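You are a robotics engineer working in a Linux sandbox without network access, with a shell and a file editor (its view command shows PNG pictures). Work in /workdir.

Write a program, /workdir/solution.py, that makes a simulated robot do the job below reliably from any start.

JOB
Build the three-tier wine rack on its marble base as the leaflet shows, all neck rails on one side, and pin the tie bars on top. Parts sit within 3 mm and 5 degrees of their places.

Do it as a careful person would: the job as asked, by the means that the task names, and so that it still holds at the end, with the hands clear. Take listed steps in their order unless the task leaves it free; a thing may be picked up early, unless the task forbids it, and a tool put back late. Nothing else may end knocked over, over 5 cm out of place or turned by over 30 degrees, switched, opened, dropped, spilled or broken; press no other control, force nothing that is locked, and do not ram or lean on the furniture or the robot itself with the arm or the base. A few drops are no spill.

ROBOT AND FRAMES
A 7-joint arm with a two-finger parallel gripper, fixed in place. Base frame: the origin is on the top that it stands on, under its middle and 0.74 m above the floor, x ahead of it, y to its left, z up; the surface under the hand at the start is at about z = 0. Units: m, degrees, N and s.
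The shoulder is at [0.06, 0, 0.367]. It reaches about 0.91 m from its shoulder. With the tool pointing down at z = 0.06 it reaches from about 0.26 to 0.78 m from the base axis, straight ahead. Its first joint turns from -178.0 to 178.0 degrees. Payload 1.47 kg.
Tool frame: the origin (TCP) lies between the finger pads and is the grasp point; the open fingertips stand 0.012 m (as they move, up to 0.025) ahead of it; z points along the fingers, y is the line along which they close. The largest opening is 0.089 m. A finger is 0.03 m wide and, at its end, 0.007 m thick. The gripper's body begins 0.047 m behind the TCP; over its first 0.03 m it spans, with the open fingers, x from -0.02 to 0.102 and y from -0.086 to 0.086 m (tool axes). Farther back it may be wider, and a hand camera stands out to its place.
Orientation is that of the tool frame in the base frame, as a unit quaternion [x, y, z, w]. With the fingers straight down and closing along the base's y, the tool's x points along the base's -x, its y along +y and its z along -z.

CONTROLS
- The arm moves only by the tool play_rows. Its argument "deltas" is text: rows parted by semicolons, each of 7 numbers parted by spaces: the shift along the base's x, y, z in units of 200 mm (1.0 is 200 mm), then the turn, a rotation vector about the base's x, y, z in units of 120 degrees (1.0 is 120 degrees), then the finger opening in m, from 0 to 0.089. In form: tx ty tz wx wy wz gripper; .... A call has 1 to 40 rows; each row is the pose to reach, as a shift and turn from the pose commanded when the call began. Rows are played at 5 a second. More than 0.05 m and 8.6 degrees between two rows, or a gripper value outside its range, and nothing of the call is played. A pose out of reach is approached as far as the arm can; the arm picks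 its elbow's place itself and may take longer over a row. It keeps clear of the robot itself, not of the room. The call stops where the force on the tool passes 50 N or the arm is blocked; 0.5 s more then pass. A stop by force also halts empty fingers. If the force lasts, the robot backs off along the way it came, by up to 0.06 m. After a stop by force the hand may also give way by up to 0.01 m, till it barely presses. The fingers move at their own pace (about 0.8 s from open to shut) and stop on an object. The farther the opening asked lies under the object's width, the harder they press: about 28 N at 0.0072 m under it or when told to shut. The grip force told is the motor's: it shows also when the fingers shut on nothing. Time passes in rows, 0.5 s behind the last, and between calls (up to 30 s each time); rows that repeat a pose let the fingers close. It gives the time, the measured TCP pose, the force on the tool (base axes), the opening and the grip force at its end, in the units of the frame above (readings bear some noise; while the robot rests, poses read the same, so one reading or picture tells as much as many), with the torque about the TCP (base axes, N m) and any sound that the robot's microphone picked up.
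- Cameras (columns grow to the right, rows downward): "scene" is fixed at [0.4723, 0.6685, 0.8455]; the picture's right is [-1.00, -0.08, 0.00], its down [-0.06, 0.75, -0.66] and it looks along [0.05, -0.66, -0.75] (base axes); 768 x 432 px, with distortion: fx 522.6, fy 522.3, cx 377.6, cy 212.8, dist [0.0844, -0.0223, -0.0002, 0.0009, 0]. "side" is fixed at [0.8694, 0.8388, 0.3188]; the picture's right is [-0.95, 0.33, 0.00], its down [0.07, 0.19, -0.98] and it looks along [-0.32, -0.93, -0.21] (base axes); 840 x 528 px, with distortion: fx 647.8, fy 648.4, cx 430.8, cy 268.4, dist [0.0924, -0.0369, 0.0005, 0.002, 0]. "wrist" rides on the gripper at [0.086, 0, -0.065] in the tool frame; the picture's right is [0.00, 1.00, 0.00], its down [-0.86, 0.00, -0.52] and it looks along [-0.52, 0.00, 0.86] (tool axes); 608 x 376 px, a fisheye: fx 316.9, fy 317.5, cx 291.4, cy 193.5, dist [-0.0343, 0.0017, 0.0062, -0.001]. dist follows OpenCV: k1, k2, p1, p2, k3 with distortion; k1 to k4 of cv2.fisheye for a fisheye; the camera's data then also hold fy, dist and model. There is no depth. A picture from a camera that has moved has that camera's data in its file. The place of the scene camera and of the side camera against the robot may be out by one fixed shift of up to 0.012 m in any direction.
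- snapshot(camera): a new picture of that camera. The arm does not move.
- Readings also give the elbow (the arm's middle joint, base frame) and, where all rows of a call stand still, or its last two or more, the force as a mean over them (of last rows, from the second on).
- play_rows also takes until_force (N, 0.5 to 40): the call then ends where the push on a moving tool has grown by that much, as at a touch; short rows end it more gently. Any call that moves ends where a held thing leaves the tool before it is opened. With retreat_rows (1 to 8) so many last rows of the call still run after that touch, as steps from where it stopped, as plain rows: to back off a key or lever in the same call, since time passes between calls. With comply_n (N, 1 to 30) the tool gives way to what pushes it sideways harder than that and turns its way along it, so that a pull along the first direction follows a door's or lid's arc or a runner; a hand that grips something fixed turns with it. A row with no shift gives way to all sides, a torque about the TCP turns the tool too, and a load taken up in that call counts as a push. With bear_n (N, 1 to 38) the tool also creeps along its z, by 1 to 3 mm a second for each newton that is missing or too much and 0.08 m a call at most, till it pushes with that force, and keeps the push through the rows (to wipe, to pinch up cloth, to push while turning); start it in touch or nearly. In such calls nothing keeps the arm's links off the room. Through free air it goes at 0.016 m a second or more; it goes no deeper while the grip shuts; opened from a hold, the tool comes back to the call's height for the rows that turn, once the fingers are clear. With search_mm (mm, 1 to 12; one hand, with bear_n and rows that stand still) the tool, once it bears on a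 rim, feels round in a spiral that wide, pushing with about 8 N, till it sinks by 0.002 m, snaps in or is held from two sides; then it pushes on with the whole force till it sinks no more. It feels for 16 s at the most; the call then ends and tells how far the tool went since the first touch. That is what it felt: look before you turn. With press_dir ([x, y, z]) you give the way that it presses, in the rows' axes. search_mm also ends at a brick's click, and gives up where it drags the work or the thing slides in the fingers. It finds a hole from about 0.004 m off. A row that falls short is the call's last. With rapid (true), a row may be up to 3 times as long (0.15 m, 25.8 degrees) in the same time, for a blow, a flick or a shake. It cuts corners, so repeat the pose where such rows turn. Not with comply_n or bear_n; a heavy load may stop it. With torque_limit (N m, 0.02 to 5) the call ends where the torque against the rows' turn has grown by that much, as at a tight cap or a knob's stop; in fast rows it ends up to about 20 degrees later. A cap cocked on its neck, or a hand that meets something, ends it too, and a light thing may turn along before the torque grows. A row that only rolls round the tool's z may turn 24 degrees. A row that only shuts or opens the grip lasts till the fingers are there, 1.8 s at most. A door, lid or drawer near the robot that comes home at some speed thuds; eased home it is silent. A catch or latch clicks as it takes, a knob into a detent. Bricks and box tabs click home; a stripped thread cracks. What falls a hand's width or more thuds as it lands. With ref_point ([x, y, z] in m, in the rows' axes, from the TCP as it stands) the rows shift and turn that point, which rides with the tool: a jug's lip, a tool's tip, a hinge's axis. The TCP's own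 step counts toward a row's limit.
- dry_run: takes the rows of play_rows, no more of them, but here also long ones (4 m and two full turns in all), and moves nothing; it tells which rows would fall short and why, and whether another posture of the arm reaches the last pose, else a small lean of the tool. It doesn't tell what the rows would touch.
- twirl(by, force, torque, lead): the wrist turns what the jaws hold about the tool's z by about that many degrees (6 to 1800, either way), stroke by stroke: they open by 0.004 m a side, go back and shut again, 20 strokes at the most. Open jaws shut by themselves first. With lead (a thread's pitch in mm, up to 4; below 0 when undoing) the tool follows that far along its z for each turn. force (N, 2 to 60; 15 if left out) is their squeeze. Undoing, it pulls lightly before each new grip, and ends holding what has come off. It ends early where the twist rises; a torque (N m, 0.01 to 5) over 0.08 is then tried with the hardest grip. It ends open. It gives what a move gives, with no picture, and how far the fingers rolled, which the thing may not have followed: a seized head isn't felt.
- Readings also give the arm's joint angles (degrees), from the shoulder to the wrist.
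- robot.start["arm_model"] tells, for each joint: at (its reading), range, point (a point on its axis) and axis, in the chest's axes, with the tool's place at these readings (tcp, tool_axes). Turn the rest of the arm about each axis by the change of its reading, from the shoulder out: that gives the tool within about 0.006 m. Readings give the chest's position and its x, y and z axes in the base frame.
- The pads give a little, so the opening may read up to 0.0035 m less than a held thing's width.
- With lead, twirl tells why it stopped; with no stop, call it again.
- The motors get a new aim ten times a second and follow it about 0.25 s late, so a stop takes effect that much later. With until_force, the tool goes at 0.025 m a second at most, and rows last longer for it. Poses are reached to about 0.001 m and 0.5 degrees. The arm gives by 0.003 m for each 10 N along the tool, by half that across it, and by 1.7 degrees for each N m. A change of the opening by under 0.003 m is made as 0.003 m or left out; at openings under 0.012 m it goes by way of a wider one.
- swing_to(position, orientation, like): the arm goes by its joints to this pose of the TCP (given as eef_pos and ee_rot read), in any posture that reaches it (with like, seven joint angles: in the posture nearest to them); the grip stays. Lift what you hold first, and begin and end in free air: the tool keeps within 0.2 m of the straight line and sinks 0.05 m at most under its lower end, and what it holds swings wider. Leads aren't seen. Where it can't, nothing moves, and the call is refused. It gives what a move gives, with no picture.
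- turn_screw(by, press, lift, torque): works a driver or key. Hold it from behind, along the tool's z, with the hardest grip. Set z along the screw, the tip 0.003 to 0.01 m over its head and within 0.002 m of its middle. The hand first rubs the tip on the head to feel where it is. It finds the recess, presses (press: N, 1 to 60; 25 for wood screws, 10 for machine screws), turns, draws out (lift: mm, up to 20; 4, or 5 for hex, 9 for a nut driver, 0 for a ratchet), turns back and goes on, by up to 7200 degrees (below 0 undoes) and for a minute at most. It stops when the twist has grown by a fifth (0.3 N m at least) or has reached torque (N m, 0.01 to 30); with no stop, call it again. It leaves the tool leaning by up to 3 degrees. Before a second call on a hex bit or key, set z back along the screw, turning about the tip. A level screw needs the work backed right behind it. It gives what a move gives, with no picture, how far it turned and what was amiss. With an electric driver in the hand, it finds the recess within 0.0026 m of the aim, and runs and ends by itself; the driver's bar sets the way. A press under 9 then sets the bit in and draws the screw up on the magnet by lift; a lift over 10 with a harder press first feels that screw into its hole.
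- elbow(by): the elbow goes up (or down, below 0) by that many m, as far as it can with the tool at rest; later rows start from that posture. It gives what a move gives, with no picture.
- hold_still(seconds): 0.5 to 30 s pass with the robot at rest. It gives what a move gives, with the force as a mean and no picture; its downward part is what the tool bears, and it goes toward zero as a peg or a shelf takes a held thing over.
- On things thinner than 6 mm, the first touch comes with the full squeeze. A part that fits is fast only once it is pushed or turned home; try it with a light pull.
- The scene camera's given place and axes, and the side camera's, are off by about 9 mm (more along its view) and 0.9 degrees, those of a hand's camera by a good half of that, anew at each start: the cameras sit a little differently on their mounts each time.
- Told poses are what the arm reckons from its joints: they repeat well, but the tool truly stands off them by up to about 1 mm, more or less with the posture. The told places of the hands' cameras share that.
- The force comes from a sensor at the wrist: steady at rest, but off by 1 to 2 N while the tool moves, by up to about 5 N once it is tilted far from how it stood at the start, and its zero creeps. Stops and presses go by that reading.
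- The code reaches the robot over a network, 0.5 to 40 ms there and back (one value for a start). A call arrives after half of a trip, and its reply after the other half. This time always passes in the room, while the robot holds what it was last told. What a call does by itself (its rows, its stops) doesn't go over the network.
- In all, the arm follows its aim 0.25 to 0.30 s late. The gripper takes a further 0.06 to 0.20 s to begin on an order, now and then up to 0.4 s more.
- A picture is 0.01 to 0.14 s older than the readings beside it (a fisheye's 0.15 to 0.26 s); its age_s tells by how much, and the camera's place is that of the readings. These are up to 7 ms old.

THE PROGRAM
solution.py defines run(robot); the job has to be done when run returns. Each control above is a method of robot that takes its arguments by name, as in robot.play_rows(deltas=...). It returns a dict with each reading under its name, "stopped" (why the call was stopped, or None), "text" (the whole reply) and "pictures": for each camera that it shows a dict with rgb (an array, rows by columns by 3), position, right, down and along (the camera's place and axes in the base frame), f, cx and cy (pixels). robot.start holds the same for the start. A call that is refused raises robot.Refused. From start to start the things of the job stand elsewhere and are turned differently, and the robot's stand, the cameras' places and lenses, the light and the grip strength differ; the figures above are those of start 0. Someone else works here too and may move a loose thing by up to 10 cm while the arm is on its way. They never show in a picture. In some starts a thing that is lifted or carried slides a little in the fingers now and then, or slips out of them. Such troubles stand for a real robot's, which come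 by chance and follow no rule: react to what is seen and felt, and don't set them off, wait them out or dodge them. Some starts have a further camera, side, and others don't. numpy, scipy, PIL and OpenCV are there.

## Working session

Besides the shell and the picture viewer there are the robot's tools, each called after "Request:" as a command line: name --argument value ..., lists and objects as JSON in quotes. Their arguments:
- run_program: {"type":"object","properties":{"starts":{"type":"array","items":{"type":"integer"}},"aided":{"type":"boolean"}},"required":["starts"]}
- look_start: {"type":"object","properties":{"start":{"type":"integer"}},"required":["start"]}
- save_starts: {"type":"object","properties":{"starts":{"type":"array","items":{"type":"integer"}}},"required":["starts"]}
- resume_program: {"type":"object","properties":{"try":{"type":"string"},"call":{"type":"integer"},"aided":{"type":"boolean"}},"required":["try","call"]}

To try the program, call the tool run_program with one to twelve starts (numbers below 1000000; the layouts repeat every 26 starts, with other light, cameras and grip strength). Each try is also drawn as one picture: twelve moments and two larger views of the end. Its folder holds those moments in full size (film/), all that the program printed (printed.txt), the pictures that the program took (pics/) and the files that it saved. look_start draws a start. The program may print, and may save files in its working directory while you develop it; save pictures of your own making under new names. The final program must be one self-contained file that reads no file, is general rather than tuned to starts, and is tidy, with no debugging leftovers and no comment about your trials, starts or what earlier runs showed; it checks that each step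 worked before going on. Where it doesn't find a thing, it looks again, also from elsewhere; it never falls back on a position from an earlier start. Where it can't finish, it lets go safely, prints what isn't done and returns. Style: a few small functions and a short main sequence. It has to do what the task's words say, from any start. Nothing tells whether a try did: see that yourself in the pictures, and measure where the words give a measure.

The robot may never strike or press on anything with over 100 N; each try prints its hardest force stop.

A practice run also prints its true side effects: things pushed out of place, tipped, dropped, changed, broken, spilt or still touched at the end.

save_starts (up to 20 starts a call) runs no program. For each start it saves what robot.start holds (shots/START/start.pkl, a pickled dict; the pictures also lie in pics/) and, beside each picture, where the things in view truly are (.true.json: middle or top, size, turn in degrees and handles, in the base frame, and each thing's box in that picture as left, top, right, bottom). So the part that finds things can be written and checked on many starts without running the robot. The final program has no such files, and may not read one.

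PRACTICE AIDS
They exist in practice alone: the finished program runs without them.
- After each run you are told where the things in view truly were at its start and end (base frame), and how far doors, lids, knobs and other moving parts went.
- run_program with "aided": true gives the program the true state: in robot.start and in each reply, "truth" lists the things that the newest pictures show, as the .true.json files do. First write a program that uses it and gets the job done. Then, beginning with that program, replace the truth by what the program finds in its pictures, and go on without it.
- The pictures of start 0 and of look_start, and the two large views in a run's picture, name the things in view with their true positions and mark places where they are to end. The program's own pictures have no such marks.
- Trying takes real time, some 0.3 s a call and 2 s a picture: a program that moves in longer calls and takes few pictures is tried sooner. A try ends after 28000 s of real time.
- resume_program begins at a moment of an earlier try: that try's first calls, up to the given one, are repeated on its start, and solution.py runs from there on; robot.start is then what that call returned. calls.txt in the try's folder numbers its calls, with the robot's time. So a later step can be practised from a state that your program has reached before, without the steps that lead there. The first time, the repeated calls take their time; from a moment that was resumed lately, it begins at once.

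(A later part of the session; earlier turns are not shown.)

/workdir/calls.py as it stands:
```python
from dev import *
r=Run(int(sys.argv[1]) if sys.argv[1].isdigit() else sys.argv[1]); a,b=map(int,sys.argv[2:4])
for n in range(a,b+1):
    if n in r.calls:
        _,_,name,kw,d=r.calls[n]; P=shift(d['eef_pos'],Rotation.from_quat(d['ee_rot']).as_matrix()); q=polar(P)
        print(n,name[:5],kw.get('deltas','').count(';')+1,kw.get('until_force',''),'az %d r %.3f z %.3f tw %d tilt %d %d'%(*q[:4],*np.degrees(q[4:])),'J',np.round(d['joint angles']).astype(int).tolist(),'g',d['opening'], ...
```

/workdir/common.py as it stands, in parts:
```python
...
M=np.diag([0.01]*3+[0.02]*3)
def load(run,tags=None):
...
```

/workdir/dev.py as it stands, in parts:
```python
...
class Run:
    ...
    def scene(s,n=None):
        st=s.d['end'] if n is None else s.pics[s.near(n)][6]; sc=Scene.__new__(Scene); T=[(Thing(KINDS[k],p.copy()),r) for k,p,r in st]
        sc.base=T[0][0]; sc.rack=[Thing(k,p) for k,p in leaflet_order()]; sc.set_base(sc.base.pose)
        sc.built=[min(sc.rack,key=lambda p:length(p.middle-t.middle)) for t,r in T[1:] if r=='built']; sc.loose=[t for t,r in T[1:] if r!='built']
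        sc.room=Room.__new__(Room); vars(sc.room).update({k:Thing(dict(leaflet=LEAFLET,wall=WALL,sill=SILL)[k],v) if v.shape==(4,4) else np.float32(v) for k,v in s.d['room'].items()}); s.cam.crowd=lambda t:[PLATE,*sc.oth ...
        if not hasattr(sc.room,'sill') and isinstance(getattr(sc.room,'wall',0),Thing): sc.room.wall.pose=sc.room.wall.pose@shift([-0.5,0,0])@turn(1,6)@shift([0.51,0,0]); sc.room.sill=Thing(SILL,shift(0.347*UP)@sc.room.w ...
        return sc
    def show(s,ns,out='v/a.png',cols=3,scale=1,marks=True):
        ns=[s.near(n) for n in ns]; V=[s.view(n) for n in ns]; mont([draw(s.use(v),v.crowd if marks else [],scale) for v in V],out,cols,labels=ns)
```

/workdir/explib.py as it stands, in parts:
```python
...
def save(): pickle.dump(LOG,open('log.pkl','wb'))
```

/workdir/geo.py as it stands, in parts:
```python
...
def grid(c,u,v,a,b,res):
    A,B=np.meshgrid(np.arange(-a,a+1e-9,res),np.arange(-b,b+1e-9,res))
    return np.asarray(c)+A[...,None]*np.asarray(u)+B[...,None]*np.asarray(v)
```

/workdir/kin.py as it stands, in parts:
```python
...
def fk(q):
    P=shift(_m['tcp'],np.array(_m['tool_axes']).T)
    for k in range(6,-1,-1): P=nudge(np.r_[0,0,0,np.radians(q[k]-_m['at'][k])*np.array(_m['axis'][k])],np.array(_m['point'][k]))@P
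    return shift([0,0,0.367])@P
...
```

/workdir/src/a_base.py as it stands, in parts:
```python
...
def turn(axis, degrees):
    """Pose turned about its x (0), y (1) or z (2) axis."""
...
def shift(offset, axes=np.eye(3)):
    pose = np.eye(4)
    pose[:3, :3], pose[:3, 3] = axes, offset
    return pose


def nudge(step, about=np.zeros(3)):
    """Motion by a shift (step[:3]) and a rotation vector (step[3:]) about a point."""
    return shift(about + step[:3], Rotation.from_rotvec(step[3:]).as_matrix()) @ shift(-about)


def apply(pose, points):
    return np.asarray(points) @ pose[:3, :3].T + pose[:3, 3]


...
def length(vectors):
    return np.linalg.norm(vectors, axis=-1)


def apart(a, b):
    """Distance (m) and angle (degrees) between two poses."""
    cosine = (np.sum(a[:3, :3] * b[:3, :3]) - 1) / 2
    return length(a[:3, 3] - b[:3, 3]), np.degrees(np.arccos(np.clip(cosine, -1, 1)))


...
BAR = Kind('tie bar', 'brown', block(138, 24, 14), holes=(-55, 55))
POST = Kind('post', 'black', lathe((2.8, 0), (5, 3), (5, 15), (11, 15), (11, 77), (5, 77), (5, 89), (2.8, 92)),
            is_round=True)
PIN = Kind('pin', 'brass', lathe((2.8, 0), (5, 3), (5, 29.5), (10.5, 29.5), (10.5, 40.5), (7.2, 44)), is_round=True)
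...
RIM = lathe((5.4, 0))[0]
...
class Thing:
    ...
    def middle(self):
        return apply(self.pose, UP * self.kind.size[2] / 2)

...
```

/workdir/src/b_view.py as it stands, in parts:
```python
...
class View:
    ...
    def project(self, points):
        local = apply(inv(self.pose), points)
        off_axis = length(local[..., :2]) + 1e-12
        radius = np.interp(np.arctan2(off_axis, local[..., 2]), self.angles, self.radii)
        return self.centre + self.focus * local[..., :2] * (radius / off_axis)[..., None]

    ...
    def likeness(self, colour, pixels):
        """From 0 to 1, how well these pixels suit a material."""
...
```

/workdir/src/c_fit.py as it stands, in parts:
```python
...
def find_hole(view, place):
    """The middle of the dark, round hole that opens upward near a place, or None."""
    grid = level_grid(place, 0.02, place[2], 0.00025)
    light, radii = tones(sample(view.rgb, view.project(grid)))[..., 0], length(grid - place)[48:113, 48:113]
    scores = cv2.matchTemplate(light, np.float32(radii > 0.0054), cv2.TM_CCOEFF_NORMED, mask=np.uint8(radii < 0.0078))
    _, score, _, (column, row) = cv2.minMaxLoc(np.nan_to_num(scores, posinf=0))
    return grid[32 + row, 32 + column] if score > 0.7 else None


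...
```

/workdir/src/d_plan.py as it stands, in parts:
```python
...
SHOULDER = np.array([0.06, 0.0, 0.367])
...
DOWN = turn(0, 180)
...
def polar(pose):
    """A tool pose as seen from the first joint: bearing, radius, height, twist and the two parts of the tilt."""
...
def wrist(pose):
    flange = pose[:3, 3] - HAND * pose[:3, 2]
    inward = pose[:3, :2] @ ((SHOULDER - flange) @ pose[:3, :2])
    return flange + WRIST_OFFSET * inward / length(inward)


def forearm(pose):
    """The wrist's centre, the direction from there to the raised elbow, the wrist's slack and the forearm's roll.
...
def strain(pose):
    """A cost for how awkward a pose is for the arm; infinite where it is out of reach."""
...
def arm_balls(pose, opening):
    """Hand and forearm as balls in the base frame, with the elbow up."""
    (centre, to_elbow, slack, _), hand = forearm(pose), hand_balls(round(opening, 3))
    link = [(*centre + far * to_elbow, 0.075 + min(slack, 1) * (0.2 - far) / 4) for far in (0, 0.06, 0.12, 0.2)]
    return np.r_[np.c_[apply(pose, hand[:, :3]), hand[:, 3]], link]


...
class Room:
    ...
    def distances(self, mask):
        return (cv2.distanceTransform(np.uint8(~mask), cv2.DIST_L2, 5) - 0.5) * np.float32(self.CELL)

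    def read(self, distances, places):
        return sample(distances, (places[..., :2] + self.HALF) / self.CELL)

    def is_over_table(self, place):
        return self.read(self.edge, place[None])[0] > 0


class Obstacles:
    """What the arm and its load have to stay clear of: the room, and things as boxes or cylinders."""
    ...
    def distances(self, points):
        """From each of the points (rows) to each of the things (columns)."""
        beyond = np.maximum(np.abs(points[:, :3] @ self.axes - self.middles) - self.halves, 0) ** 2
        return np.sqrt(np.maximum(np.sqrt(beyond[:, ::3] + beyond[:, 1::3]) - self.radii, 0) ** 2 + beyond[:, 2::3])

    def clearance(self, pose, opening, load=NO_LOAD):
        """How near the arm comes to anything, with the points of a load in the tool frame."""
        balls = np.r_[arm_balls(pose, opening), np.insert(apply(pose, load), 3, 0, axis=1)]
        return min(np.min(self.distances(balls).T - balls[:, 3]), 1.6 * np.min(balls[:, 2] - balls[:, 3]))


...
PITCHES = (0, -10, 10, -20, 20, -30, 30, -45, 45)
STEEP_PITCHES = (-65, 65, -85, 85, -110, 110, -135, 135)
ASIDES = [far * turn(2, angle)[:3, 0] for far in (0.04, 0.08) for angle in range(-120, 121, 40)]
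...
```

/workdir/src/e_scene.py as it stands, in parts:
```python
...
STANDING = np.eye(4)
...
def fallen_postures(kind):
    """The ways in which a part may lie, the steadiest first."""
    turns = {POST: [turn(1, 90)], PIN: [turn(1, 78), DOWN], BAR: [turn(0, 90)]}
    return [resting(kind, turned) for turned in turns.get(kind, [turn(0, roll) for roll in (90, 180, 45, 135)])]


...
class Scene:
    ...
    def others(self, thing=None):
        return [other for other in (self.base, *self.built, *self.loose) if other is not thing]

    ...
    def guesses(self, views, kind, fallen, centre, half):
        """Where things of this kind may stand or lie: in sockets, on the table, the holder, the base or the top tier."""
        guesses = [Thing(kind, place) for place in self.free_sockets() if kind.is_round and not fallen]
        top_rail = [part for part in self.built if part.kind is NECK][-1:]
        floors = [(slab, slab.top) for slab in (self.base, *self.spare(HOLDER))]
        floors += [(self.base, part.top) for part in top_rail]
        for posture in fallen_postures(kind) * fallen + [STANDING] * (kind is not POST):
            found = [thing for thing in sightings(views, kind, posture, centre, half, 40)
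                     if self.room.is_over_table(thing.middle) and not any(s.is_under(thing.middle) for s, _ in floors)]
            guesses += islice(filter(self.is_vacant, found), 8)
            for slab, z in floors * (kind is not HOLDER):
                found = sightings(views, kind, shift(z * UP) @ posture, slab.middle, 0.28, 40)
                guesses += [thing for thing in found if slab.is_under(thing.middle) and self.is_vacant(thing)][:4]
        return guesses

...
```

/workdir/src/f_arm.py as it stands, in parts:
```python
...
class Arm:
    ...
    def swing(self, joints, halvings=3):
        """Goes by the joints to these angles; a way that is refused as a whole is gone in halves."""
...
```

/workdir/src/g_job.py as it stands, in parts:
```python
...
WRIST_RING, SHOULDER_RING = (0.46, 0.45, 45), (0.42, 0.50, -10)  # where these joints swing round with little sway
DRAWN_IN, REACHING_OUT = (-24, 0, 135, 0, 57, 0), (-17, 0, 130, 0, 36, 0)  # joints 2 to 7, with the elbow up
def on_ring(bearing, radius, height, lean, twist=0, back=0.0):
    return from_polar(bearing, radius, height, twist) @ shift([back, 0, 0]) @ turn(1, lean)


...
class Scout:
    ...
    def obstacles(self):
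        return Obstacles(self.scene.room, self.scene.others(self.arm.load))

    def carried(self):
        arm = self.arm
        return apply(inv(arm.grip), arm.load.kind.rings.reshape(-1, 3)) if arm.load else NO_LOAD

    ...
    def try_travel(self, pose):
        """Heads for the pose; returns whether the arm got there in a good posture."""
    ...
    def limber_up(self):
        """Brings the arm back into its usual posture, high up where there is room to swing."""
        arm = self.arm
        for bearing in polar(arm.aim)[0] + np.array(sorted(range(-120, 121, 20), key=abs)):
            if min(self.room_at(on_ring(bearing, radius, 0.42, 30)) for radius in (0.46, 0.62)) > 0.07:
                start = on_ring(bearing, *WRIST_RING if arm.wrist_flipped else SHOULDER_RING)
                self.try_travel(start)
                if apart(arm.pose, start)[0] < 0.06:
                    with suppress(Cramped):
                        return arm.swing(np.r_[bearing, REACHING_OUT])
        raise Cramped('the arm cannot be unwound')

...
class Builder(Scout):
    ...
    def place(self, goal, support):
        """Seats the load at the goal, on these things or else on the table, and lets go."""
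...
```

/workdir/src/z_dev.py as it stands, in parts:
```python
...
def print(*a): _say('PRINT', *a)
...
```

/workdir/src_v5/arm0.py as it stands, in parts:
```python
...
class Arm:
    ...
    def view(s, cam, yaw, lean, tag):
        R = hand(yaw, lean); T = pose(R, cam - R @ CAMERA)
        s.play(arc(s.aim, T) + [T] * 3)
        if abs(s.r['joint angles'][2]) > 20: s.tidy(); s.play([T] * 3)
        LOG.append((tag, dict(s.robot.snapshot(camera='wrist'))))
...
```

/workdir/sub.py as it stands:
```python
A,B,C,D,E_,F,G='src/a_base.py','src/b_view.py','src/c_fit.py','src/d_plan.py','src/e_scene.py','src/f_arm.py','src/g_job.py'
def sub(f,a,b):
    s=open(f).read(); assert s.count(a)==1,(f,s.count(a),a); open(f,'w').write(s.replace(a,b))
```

View /workdir/v/a.png

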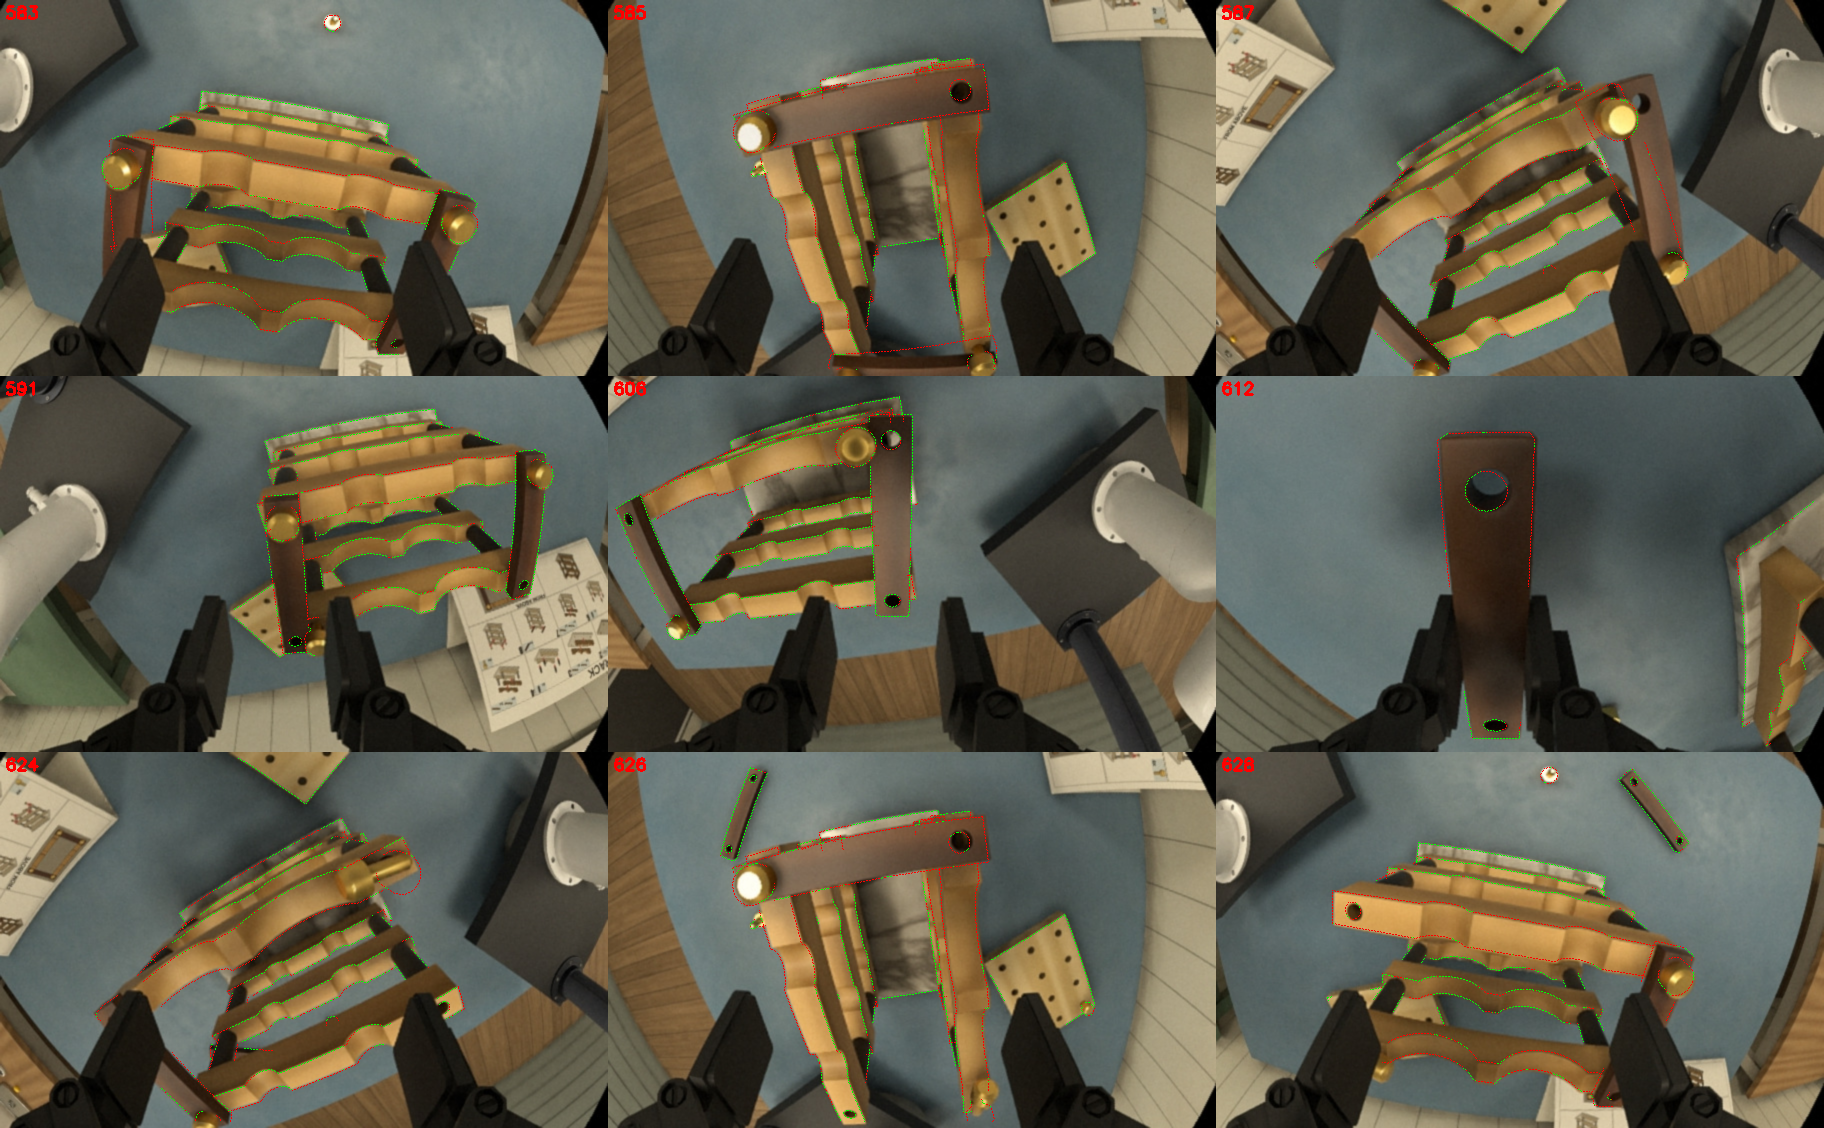

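```bash
cd /workdir && cat kin.py; cat > t40.py <<'E'
from dev import *
import kin
r=Run(309); sc=r.scene(612); d=r.calls[620][4]; P=shift(d['eef_pos'],Rotation.from_quat(d['ee_rot']).as_matrix())
print(d['elbow'],d['contact_force'],np.round(wrist(P),3),np.round(arm_balls(P,0)[-4:],3)); 
b=arm_balls(P,0)[-4:]
for t in sc.others():
    D=Obstacles(sc.room,[t]).distances(b)[:,-1]
    if D.min()<0.14: print(t.kind.name,np.round(t.middle,3),np.round(D,3))
import json
m=pickle.load(open(sorted(glob.glob('shots/*/start.pkl'))[0],'rb')); M=m['arm_model']
T=np.eye(4)
for angle,at,axis,point in zip(d['joint angles'],M['at'],M['axis'],M['point']):
    print(np.round(apply(T,point)+m['chest position'],3),np.round(T[:3,:3]@axis,2))
    T=T@nudge(np.radians(angle-at)*np.r_[0,0,0,axis],np.array(point))
E
python3 t40.py; ls runs/027_start309/film
```

```text
from dev import *
from scipy.optimize import least_squares
_m=pickle.load(open('/workdir/shots/226/start.pkl','rb'))['arm_model']
def fk(q):
    P=shift(_m['tcp'],np.array(_m['tool_axes']).T)
    for k in range(6,-1,-1): P=nudge(np.r_[0,0,0,np.radians(q[k]-_m['at'][k])*np.array(_m['axis'][k])],np.array(_m['point'][k]))@P
    return shift([0,0,0.367])@P
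def ik(P,like):
    like=np.array(like,float); R=np.array(_m['range']).T
    f=lambda q:np.r_[(fk(q)-P)[:3].ravel()*1000,(q-like)*0.01]
    return least_squares(f,np.clip(like,R[0]+1,R[1]-1),bounds=R).x
def wander(a,b):
    P=np.array([fk(q)[:3,3] for q in np.linspace(a,b,25)]); d=P[-1]-P[0]; t=np.clip((P-P[0])@d/(d@d+1e-9),0,1)
    return [round(float(x),2) for x in (length(P-P[0]-t[:,None]*d).max(),min(P[0,2],P[-1,2])-P[:,2].min(),length(P[:,:2]-SHOULDER[:2]).max())]
[0.2139, 0.169, 0.5579] [-0.3, -0.5, 0.4] [0.259 0.41  0.306] [[0.259 0.41  0.306 0.075]
 [0.242 0.374 0.35  0.075]
 [0.224 0.338 0.395 0.075]
 [0.201 0.29  0.455 0.075]]
post [0.381 0.425 0.193] [0.13  0.177 0.229 0.304]
neck rail [0.322 0.342 0.244] [0.09  0.113 0.147 0.2  ]
tie bar [0.426 0.394 0.271] [0.107 0.149 0.2   0.274]
pin [0.381 0.425 0.27 ] [0.112 0.149 0.197 0.269]
[0.06  0.    0.367] [0. 0. 1.]
[0.06  0.    0.367] [-0.67  0.74  0.  ]
[0.201 0.129 0.589] [0.48 0.44 0.76]
[0.214 0.169 0.558] [-0.84  0.48  0.26]
[0.271 0.405 0.304] [ 0.05  0.53 -0.85]
[0.271 0.405 0.304] [-0.94  0.3   0.14]
[0.275 0.465 0.197] [-0.18 -0.12 -0.98]
00_0s.png
01_51s.png
02_136s.png
03_244s.png
04_407s.png
05_830s.png
06_1410s.png
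07_1771s.png
08_2185s.png
09_2722s.png
10_3352s.png
11_3963s.png
```

```bash
cd /workdir && python3 calls.py 301 342 356 260; python3 -c "
from dev import *
r=Run(301); print([n for n in r.pics if 95<n<125 or 315<n<360]); r.show([101,103,105,322,324,326],cols=3,scale=1)"
```

```text
342 play_ 4  az -47 r 0.618 z 0.051 tw 0 tilt 0 -2 J [-41, 50, -8, 92, 10, 36, -6] g 0.0358  
343 play_ 3  az -47 r 0.618 z 0.051 tw 0 tilt 0 -2 J [-41, 50, -8, 92, 10, 36, -6] g 0.0  
344 play_ 22  az -28 r 0.444 z 0.301 tw -93 tilt -19 -12 J [-11, -9, -9, 135, -30, 48, 121] g 0.0  
345 play_ 16  az -22 r 0.322 z 0.096 tw -124 tilt -25 -15 J [-111, -30, 106, 164, -29, 1, 175] g 0.0  
346 elbow 1  az -22 r 0.322 z 0.096 tw -124 tilt -25 -15 J [-111, -30, 106, 164, -29, 1, 175] g 0.0  ['row 1']
347 play_ 2  az -22 r 0.322 z 0.096 tw -124 tilt -25 -15 J [-111, -30, 106, 164, -29, 1, 175] g 0.0  
348 play_ 13 6 az -22 r 0.323 z 0.056 tw -124 tilt -25 -15 J [-123, -39, 123, 162, -18, -7, 172] g 0.0 stopped in row 13: the force on the tool 
349 play_ 5  az -22 r 0.323 z 0.102 tw -124 tilt -25 -15 J [-106, -31, 108, 166, -5, 2, 157] g 0.0  
350 play_ 20  az -22 r 0.322 z 0.287 tw -124 tilt -25 -15 J [-54, -49, 49, 160, 10, 44, 127] g 0.0  ["row 5 (row 5: the arm would meet the robot's body; short by 0.014 m and 0.0 degrees)"]
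351 play_ 22  az -22 r 0.322 z 0.287 tw -124 tilt -25 -15 J [-54, -49, 49, 160, 10, 45, 127] g 0.0  ["row 1 (row 1: the arm would meet the robot's body; short by 0.025 m and 0.0 degrees)"]
352 play_ 22  az -22 r 0.322 z 0.287 tw -124 tilt -25 -15 J [-54, -49, 49, 160, 10, 45, 127] g 0.0  ["row 1 (row 1: the arm would meet the robot's body; short by 0.025 m and 0.0 degrees)"]
353 play_ 22  az -22 r 0.322 z 0.287 tw -124 tilt -25 -15 J [-54, -49, 49, 160, 10, 45, 127] g 0.0  ["row 1 (row 1: the arm would meet the robot's body; short by 0.025 m and 0.0 degrees)"]
354 play_ 22  az -22 r 0.322 z 0.287 tw -124 tilt -25 -15 J [-54, -49, 49, 160, 10, 45, 127] g 0.0  ["row 1 (row 1: the arm would meet the robot's body; short by 0.025 m and 0.0 degrees)"]
355 play_ 22  az -22 r 0.322 z 0.287 tw -124 tilt -25 -15 J [-54, -49, 49, 160, 10, 45, 127] g 0.0  ["row 1 (row 1: the arm would meet the robot's body; short by 0.025 m and 0.0 degrees)"]
356 play_ 22  az -22 r 0.322 z 0.287 tw -124 tilt -25 -15 J [-54, -49, 49, 160, 10, 45, 127] g 0.0  ["row 1 (row 1: the arm would meet the robot's body; short by 0.025 m and 0.0 degrees)"]
[101, 103, 105, 109, 111, 113, 115, 117, 119, 121, 124, 318, 322, 324, 326, 330, 337]
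```

View /workdir/v/a.png

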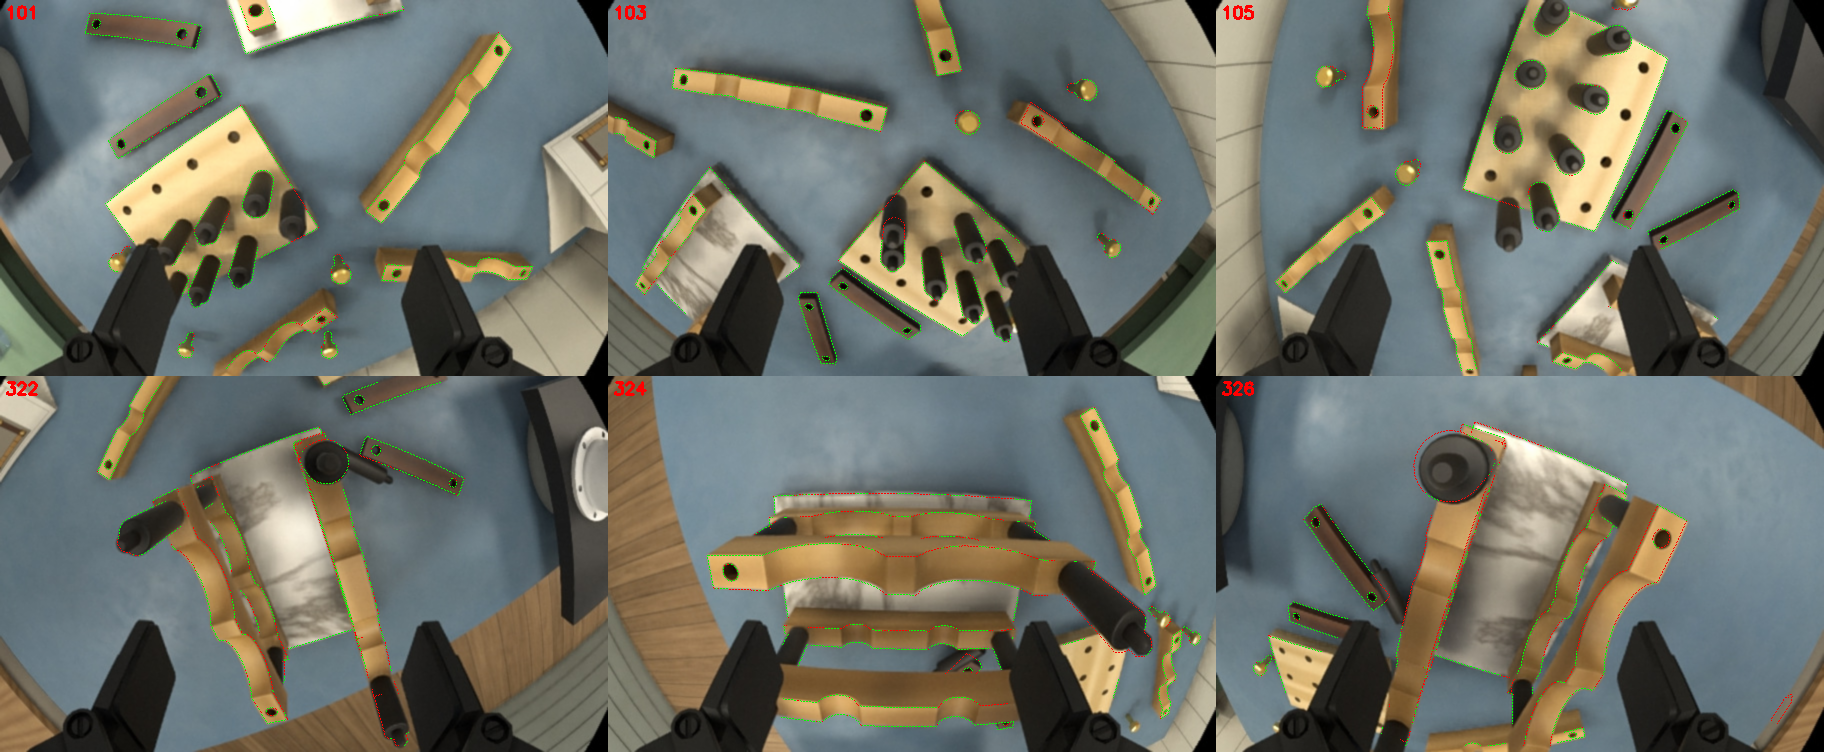

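```bash
cd /workdir && python3 - <<'E'
from sub import *
sub(C,'''    return grid[32 + row, 32 + column] if score > 0.7 else None
''','''    hole = grid[32 + row, 32 + column]
    return hole if score > 0.7 and view.likeness('brown', view.project(hole + 1.4 * RIM)).mean() > 0.3 else None
''')
sub(C,"The middle of the dark, round hole that opens upward near a place, or None.","The middle of a tie bar's hole near a place, or None.")
sub(D,"STEEP_PITCHES = (-65, 65, -85, 85, -110, 110, -135, 135)","STEEP_PITCHES = (-65, 65, -85, 85, -110, 110, -135, 135, -170, 170)")
sub(E_,"turns = {POST: [turn(1, 90)], PIN: [turn(1, 78), DOWN], BAR: [turn(0, 90)]}","turns = {POST: [turn(1, 90)], PIN: [turn(1, 78), turn(1, 128), DOWN], BAR: [turn(0, 90)]}")
sub(E_,"[STANDING] * (kind is not POST):","[STANDING] * (fallen or kind is not POST):")
sub(D,'''    def is_over_table(self, place):
        return self.read(self.edge, place[None])[0] > 0
''','''    def is_at_hand(self, place):
        return self.read(self.edge, place[None])[0] > 0 and length(place) < 1
''')
sub(E_,"is_over_table","is_at_hand")
sub(G,'''                if apart(arm.pose, start)[0] < 0.06:
                    with suppress(Cramped):
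                        return arm.swing(np.r_[bearing, REACHING_OUT])
''','''                way = map(arm.tool_pose, np.linspace(arm.joints, joints, 30)[2:])
                if all(self.obstacles().clearance(pose, arm.opening, self.carried()) > 0.015 for pose in way):
                    with suppress(Cramped):
                        return arm.swing(joints)
''')
sub(G,'''                start = on_ring(bearing, *WRIST_RING if arm.wrist_flipped else SHOULDER_RING)
                self.try_travel(start)
''','''                self.try_travel(on_ring(bearing, *WRIST_RING if arm.wrist_flipped else SHOULDER_RING))
                joints = np.r_[bearing, REACHING_OUT]
''')
E
cat > t41.py <<'E'
from kin import *
import re
r=Run(301); sc=r.scene(337); q=r.calls[350][4]['joint angles']; ob=Obstacles(sc.room,sc.others())
print([round(ob.clearance(fk(x),0.0),3) for x in np.linspace(q,np.r_[-22,REACHING_OUT],8)])
P=fk(r.calls[348][4]['joint angles']); print('strain',strain(P),length(wrist(P)-SHOULDER),forearm(P)[2:])
# every swing of earlier limber-ups, and how the arm behaved against strain
rows=[]
for f in sorted(glob.glob('runs/0*_start*/log.pkl')):
    name=f.split('/')[1]
    if int(name[:3])<16 or name[:3] in('017','018','020','021'): continue
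    r=Run(name)
    for n,c in r.calls.items():
        if c[2]=='swing_to' and n>40:
            sc=r.scene(n); prev=r.calls[max(k for k in r.calls if k<n)][4]; ob=Obstacles(sc.room,[t for t in sc.others() if t.middle[2]<0.28])
            print(name,n,round(min(ob.clearance(fk(x),prev['opening']) for x in np.linspace(prev['joint angles'],c[3]['like'],30)),3),end='; ')
        if c[3].get('until_force') and n+1 in r.calls and not r.calls[n+1][3].get('until_force'):
            d=c[4]; P=shift(d['eef_pos'],Rotation.from_quat(d['ee_rot']).as_matrix()); rows.append((strain(P),length(wrist(P)-SHOULDER),*forearm(P)[2:],polar(P)[3],*np.array(d['joint angles'])[[2,4,5,6]],int(name[9:]),n))
rows=np.array(rows); np.save('rows.npy',rows); np.set_printoptions(precision=2,suppress=True,linewidth=150); print(len(rows))
print(rows[np.abs(rows[:,5])>40])
E
python3 t41.py | sed 's/np.float64//g'
```

```text
[(0.042), (0.06), (0.085), (0.113), (0.136), (0.146), (0.153), (0.16)]
strain 4.740996571179578 0.22726010678077443 ((1.5986379934277977), (-79.83622512046821))
016_start261 363 0.089; 019_start266 268 0.215; 019_start266 287 0.264; 019_start266 303 0.259; 019_start266 319 0.261; 019_start266 340 0.215; 022_start286 1042 0.166; 022_start286 1171 0.221; 022_start296 479 0.106; 022_start296 480 0.093; 022_start296 481 0.105; 022_start297 77 0.212; 2699
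[[   0.      0.27    0.   ...    7.9   254.    101.  ]
 [   0.      0.49    0.   ...    5.9   254.    370.  ]
 [   0.12    0.41    0.   ...  -53.1   256.    187.  ]
 ...
 [   0.      0.43    0.   ...    0.8   307.    367.  ]
 [   0.36    0.29    0.84 ... -102.2   308.     51.  ]
 [   0.61    0.33    2.03 ...  -42.5   308.    112.  ]]
```

```bash
cd /workdir && python3 - <<'E'
import numpy as np
np.set_printoptions(precision=2,suppress=True,linewidth=150,threshold=100000)
R=np.load('rows.npy'); a=np.abs(R[:,5])
print(np.histogram(a,[0,10,20,25,30,40,50,70,180]))
print('strain span slack roll twist j3 j5 j6 j7'); print(R[a>58]); print(np.histogram(R[:,0],[0,.5,1,1.5,2,3,9,np.inf]))
E
```

```text
(array([1129,  901,  280,  123,  121,   21,    9,  115]), array([  0,  10,  20,  25,  30,  40,  50,  70, 180]))
strain span slack roll twist j3 j5 j6 j7
[[   0.08    0.44    0.      0.09  -56.32  -76.6    18.3    60.5    42.7   260.    297.  ]
 [   0.05    0.57    0.    -12.36   43.81  143.7     2.5    86.8   -41.1   261.    342.  ]
 [   0.98    0.31    1.79  -82.08  133.76  140.5   -90.8    22.8   -32.7   261.    353.  ]
 [   0.53    0.44    0.     56.28   76.11 -152.5    46.8    37.7  -140.    262.    353.  ]
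 [   0.01    0.42    0.      5.71  -16.4  -152.7   -11.7    55.6    21.5   262.    362.  ]
 [   0.14    0.28    0.48   -0.37   -2.4  -157.    -32.5    13.7    26.3   262.    372.  ]
 [   0.      0.5     0.      0.26    5.84 -139.2   -13.5    64.6     3.4   262.    380.  ]
 [   0.21    0.25    0.69    0.     -6.61 -160.6   -37.2     9.5    34.1   262.    391.  ]
 [   0.      0.58    0.      0.04   -1.81 -144.3   -20.7    73.2    13.4   262.    399.  ]
 [   0.36    0.31    0.41    0.21  -98.17 -144.3   -50.6    20.6   135.3   262.    411.  ]
 [   0.      0.38    0.     -0.27    3.1  -139.8     9.8    59.4   -11.1   262.    420.  ]
 [   0.03    0.24    0.12    0.16    0.86 -155.9   -20.8    19.3    13.9   262.    431.  ]
 [   0.      0.52    0.      0.48   -3.78 -136.1   -14.     77.     13.9   262.    439.  ]
 [   0.25    0.2     0.      2.77   93.79  -68.8    79.8    85.4  -150.8   266.    335.  ]
 [   2.22    0.19    2.07  -82.96  -55.63  119.4   -67.7    -7.    175.6   267.    166.  ]
 [   2.23    0.2     1.96  -83.01  -55.96  120.4   -67.     -4.    174.3   267.    206.  ]
 [   2.23    0.19    1.97  -82.96  -56.05  120.6   -59.5    -5.6   167.8   267.    248.  ]
 [    inf    0.23    2.18   -1.55   -0.02  -99.7   -55.7   -34.6    56.8   269.    521.  ]
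 [   0.      0.53    0.      0.3    -1.09 -150.5   -18.9    86.6    15.3   270.    347.  ]
 [   0.06    0.31    0.21    0.35   -1.33 -150.4   -29.9    19.1    23.2   270.    357.  ]
 [   0.      0.3     0.     -0.26    3.26 -146.8    11.4    43.6   -11.8   270.    365.  ]
 [   0.66    0.49    0.99   82.05   55.75 -152.6    59.9    24.3  -129.5   270.    377.  ]
 [   0.      0.6     0.      0.95   -4.47 -139.8   -19.5   112.4    19.4   270.    386.  ]
 [   0.12    0.62    0.      2.16    3.41 -146.3   -47.3    37.     16.3   270.    397.  ]
 [   0.05    0.31    0.    -22.43  -44.89 -147.8   -13.3    34.3    60.3   270.    405.  ]
 [   0.19    0.51    0.      0.15   87.85 -155.    -32.8    37.2   -67.2   270.    417.  ]
 [   0.07    0.45    0.      0.07  -53.65 -131.4   -14.1    54.9    63.8   270.    426.  ]
 [   0.09    0.46    0.      0.19   60.21 -158.6   -30.7    30.    -39.4   270.    437.  ]
 [   0.06    0.49    0.      0.06   48.83 -148.9    -8.9    61.2   -42.6   270.    445.  ]
 [   0.      0.52    0.     -1.19    3.46 -152.2   -23.2    71.     12.8   271.    305.  ]
 [   0.03    0.61    0.     18.07   32.04 -157.5   -14.7    31.3   -32.1   271.    315.  ]
 [   0.05    0.61    0.     18.47   36.83 -155.5   -15.     34.5   -37.3   271.    339.  ]
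 [   0.24    0.24    0.71   47.67   29.75 -135.8    54.     14.    -77.7   271.    347.  ]
 [   0.01    0.35    0.     -0.4    18.99 -157.2   -23.8    23.3    -1.5   271.    358.  ]
 [   0.14    0.56    0.     26.4   -75.65 -153.     16.2    63.1    49.4   272.    320.  ]
 [   0.41    0.48    0.     46.24   83.58 -153.1    37.7    43.4  -136.8   272.    332.  ]
 [   0.      0.5     0.      1.25   -3.43 -151.8   -19.9    68.3    16.4   272.    341.  ]
 [   0.2     0.51    0.     -0.48  -89.54 -156.1   -31.4    38.    109.3   272.    351.  ]
 [   0.2     0.39    0.    -28.11  -89.79  -71.5   -27.3    61.1   121.9   273.    338.  ]
 [   0.08    0.44    0.     -0.2   -56.32  -76.5    18.2    60.4    42.8   286.    673.  ]
 [   1.3     0.31    1.97   82.71   55.32 -141.3    89.4    19.2  -169.3   286.   1023.  ]
 [   0.27    0.62    0.     10.35  -43.93 -127.4   -13.6   106.9    52.2   286.   1032.  ]
 [   0.14    0.56    0.    -26.57   75.59  128.8    13.7    62.5   -66.7   286.   1143.  ]
 [   1.07    0.44    0.     26.7   113.14  157.7    52.8    70.8  -169.1   286.   1154.  ]
 [   0.      0.56    0.     -1.5     5.1   117.9    45.    102.6   -34.1   286.   1163.  ]
 [   0.06    0.34    0.     17.85  -50.29 -151.4    11.1    54.1    22.2   287.    543.  ]
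 [   0.65    0.2     1.9    28.     19.86 -149.1    33.4   -19.3   -50.9   287.    566.  ]
 [   0.      0.5     0.      0.18    0.91 -151.5   -25.9    44.5    15.5   287.    591.  ]
 [   0.18    0.22    0.54    0.25   25.3  -149.9   -19.7    10.4   -11.4   287.    603.  ]
 [   0.24    0.48    0.5    63.09   59.69 -153.3    36.4    19.   -108.3   287.    627.  ]
 [   0.07    0.37    0.     19.24  -51.53 -155.     11.2    53.5    24.1   287.    636.  ]
 [   0.05    0.37    0.12    0.4    25.4  -148.2   -42.6    24.9     5.3   287.    647.  ]
 [   0.      0.56    0.      0.29    0.05 -144.2   -43.4    49.2    23.    287.    655.  ]
 [   0.03    0.42    0.     -0.49   37.47 -157.8   -28.8    27.8   -16.9   287.    665.  ]
 [   0.05    0.41    0.      0.     45.06 -158.1   -32.9    25.    -21.6   287.    673.  ]
 [   0.14    0.48    0.      0.06   74.61 -158.5   -29.9    31.9   -54.7   287.    681.  ]
 [   0.      0.54    0.     -0.05   -6.6  -154.3   -31.2    43.4    24.8   287.    703.  ]
 [   0.      0.56    0.      0.07    0.08 -154.4   -30.6    46.1    16.9   287.    711.  ]
 [   0.      0.51    0.     -0.31   -0.03 -153.6   -34.2    38.7    21.4   287.    721.  ]
 [   0.03    0.42    0.      0.32   37.33 -156.1   -30.2    28.3   -16.1   287.    729.  ]
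 [   0.      0.56    0.      0.15    0.11 -144.6   -42.8    49.2    22.7   287.    740.  ]
 [   0.06    0.36    0.14   -0.37   25.73 -153.    -37.8    22.8     2.    287.    748.  ]
 [   0.06    0.31    0.17    0.43   13.04 -156.9   -22.4    18.4     3.3   287.    759.  ]
 [   0.      0.5     0.     -0.23    1.25 -152.6   -25.3    45.1    14.9   287.    767.  ]
 [   0.09    0.28    0.28    0.48    5.05 -157.2   -20.5    15.9     9.8   287.    778.  ]
 [   0.      0.45    0.      0.2     5.51 -154.6   -21.4    38.1     9.    287.    786.  ]
 [   0.11    0.27    0.36    0.24    8.3  -155.8   -22.     14.4     7.7   287.    797.  ]
 [   0.      0.34    0.      0.57    0.85 -140.9   -23.7    28.5    16.4   287.    805.  ]
 [   0.      0.27    0.     -1.05    1.99 -144.4   -24.3    25.9    16.    287.    816.  ]
 [   0.      0.32    0.     -0.72    2.58 -130.4   -22.8    37.3    14.7   287.    824.  ]
 [   0.05    0.41    0.      0.24   44.94 -159.1   -31.6    24.4   -22.3   287.    848.  ]
 [   0.03    0.42    0.      0.21   37.26 -139.7   -23.6    41.3   -20.7   287.    856.  ]
 [   0.      0.56    0.     -0.14    0.29 -149.1   -37.8    47.8    20.2   287.    867.  ]
 [   0.02    0.36    0.     -0.15   25.25 -135.9   -18.3    35.3   -11.8   287.    875.  ]
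 [   0.16    0.24    0.5     0.69   16.23 -150.2   -24.3    11.8     1.1   287.    886.  ]
 [   0.      0.51    0.      0.1     0.77 -150.1   -17.3    56.     10.3   287.    894.  ]
 [   0.      0.26    0.      1.78   -4.59 -151.3   -14.7    23.4    14.4   287.    905.  ]
 [   0.      0.51    0.     -0.77    6.11 -143.    -20.1    66.3     7.7   287.    913.  ]
 [   0.      0.24    0.     -3.59   10.6  -152.    -18.7    22.3     4.3   287.    924.  ]
 [   0.      0.4     0.      0.08    0.46 -134.5    -7.5    55.7     5.3   287.    932.  ]
 [   0.      0.21    0.     -1.6     5.56 -146.1    -7.7    21.8     0.6   287.    943.  ]
 [   0.      0.33    0.     -0.38    2.46 -138.7     6.4    55.4    -7.5   287.    951.  ]
 [   0.05    0.41    0.      0.     45.23 -159.    -31.8    24.6   -22.5   287.    963.  ]
 [   0.03    0.44    0.      0.     37.51 -118.1   -17.9    55.8   -24.4   287.    971.  ]
 [   0.01    0.41    0.03    0.05    0.58 -152.    -42.5    26.9    29.5   287.    982.  ]
 [   0.02    0.38    0.      0.01   25.67 -137.6     2.     50.6   -27.1   287.    990.  ]
 [   0.      0.35    0.      3.56  -11.58 -159.7   -22.3    25.3    26.4   287.   1001.  ]
 [   0.1     0.53    0.      6.59  -63.64 -148.     -3.7    69.2    65.3   287.   1009.  ]
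 [   0.16    0.33    0.55    0.49    3.33  149.4    57.6    20.6   -45.8   292.    430.  ]
 [   0.05    0.56    0.     -0.25  -45.16  143.5    44.9    49.4    21.4   292.    438.  ]
 [   0.51    0.48    1.52  -81.71  -46.78  146.2   -67.1    13.8   131.6   292.    448.  ]
 [   0.05    0.57    0.     12.13  -43.33  131.8    53.6   107.8     7.7   292.    456.  ]
 [   0.05    0.57    0.    -12.71   44.18  143.9     2.7    85.5   -40.9   292.    467.  ]
 [   0.21    0.27    0.54  -68.73  -45.74  119.    -82.7    54.2   120.1   292.    476.  ]
 [   0.32    0.28    1.06   72.63    7.62 -147.2    -4.5    -0.1   -20.4   295.    479.  ]
 [   0.2     0.46    0.     13.73   89.17 -159.4   -14.4    27.2   -84.    295.    487.  ]
 [   0.33    0.52    0.    -35.35  -92.83 -153.3   -70.4    78.5   152.6   295.    499.  ]
 [   0.21    0.6     0.     30.56   91.79 -150.1    15.3    61.1  -118.8   296.    389.  ]
 [   0.      0.6     0.      0.88   -4.16 -143.1   -18.1   111.2    17.8   296.    398.  ]
 [   0.12    0.62    0.      1.31    3.47 -147.3   -46.6    36.8    16.3   296.    409.  ]
 [   0.05    0.31    0.    -22.81  -45.32 -148.6   -14.1    33.9    61.5   296.    417.  ]
 [   0.2     0.51    0.     -0.15  -89.9  -156.9   -30.2    37.6   108.9   296.    429.  ]
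 [   0.07    0.45    0.     -0.04  -53.9  -124.3   -17.7    55.8    66.7   296.    438.  ]
 [   0.09    0.46    0.     -0.58   60.04 -156.7   -33.9    31.    -37.    296.    449.  ]
 [   0.06    0.49    0.     -0.3    48.5  -150.3    -8.9    61.3   -42.2   296.    457.  ]
 [   3.11    0.35    0.03  -55.15 -124.01  126.2     3.     21.4   149.1   296.   1046.  ]
 [   0.02    0.35    0.02   -0.01   24.05 -136.4   -45.9    28.6     9.1   299.    207.  ]
 [   0.2     0.39    0.    -28.29  -89.37  -72.1   -27.7    60.9   121.9   299.    304.  ]
 [   4.74    0.23    1.59  -79.84 -124.46  122.6   -18.     -7.2   171.5   301.    348.  ]
 [   2.45    0.23    1.24   82.83   65.89  -60.8   109.3    97.7  -175.2   302.    242.  ]
 [   0.46    0.4     0.11   -0.38  131.97 -159.4   -35.7    22.7  -106.2   304.   1345.  ]
 [   0.19    0.41    0.07   -0.     81.83 -159.1   -34.9    23.3   -56.8   304.   1395.  ]
 [   0.38    0.27    0.77   -1.22  -78.48  149.1    61.5    15.6    32.9   305.    420.  ]
 [   0.2     0.41    0.      0.     89.68 -156.9   -35.3    25.3   -64.5   307.    296.  ]
 [   0.15    0.48    0.      0.05  -77.22 -146.    -13.     56.9    86.1   307.    305.  ]
 [   0.2     0.37    0.26   -0.08   69.82 -147.5   -52.     25.5   -32.4   307.    317.  ]
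 [   0.02    0.48    0.      0.     25.41 -137.9   -11.1    60.9   -17.5   307.    326.  ]]
(array([2529,  126,   21,    7,    8,    2,    6]), array([0. , 0.5, 1. , 1.5, 2. , 3. , 9. , inf]))
```

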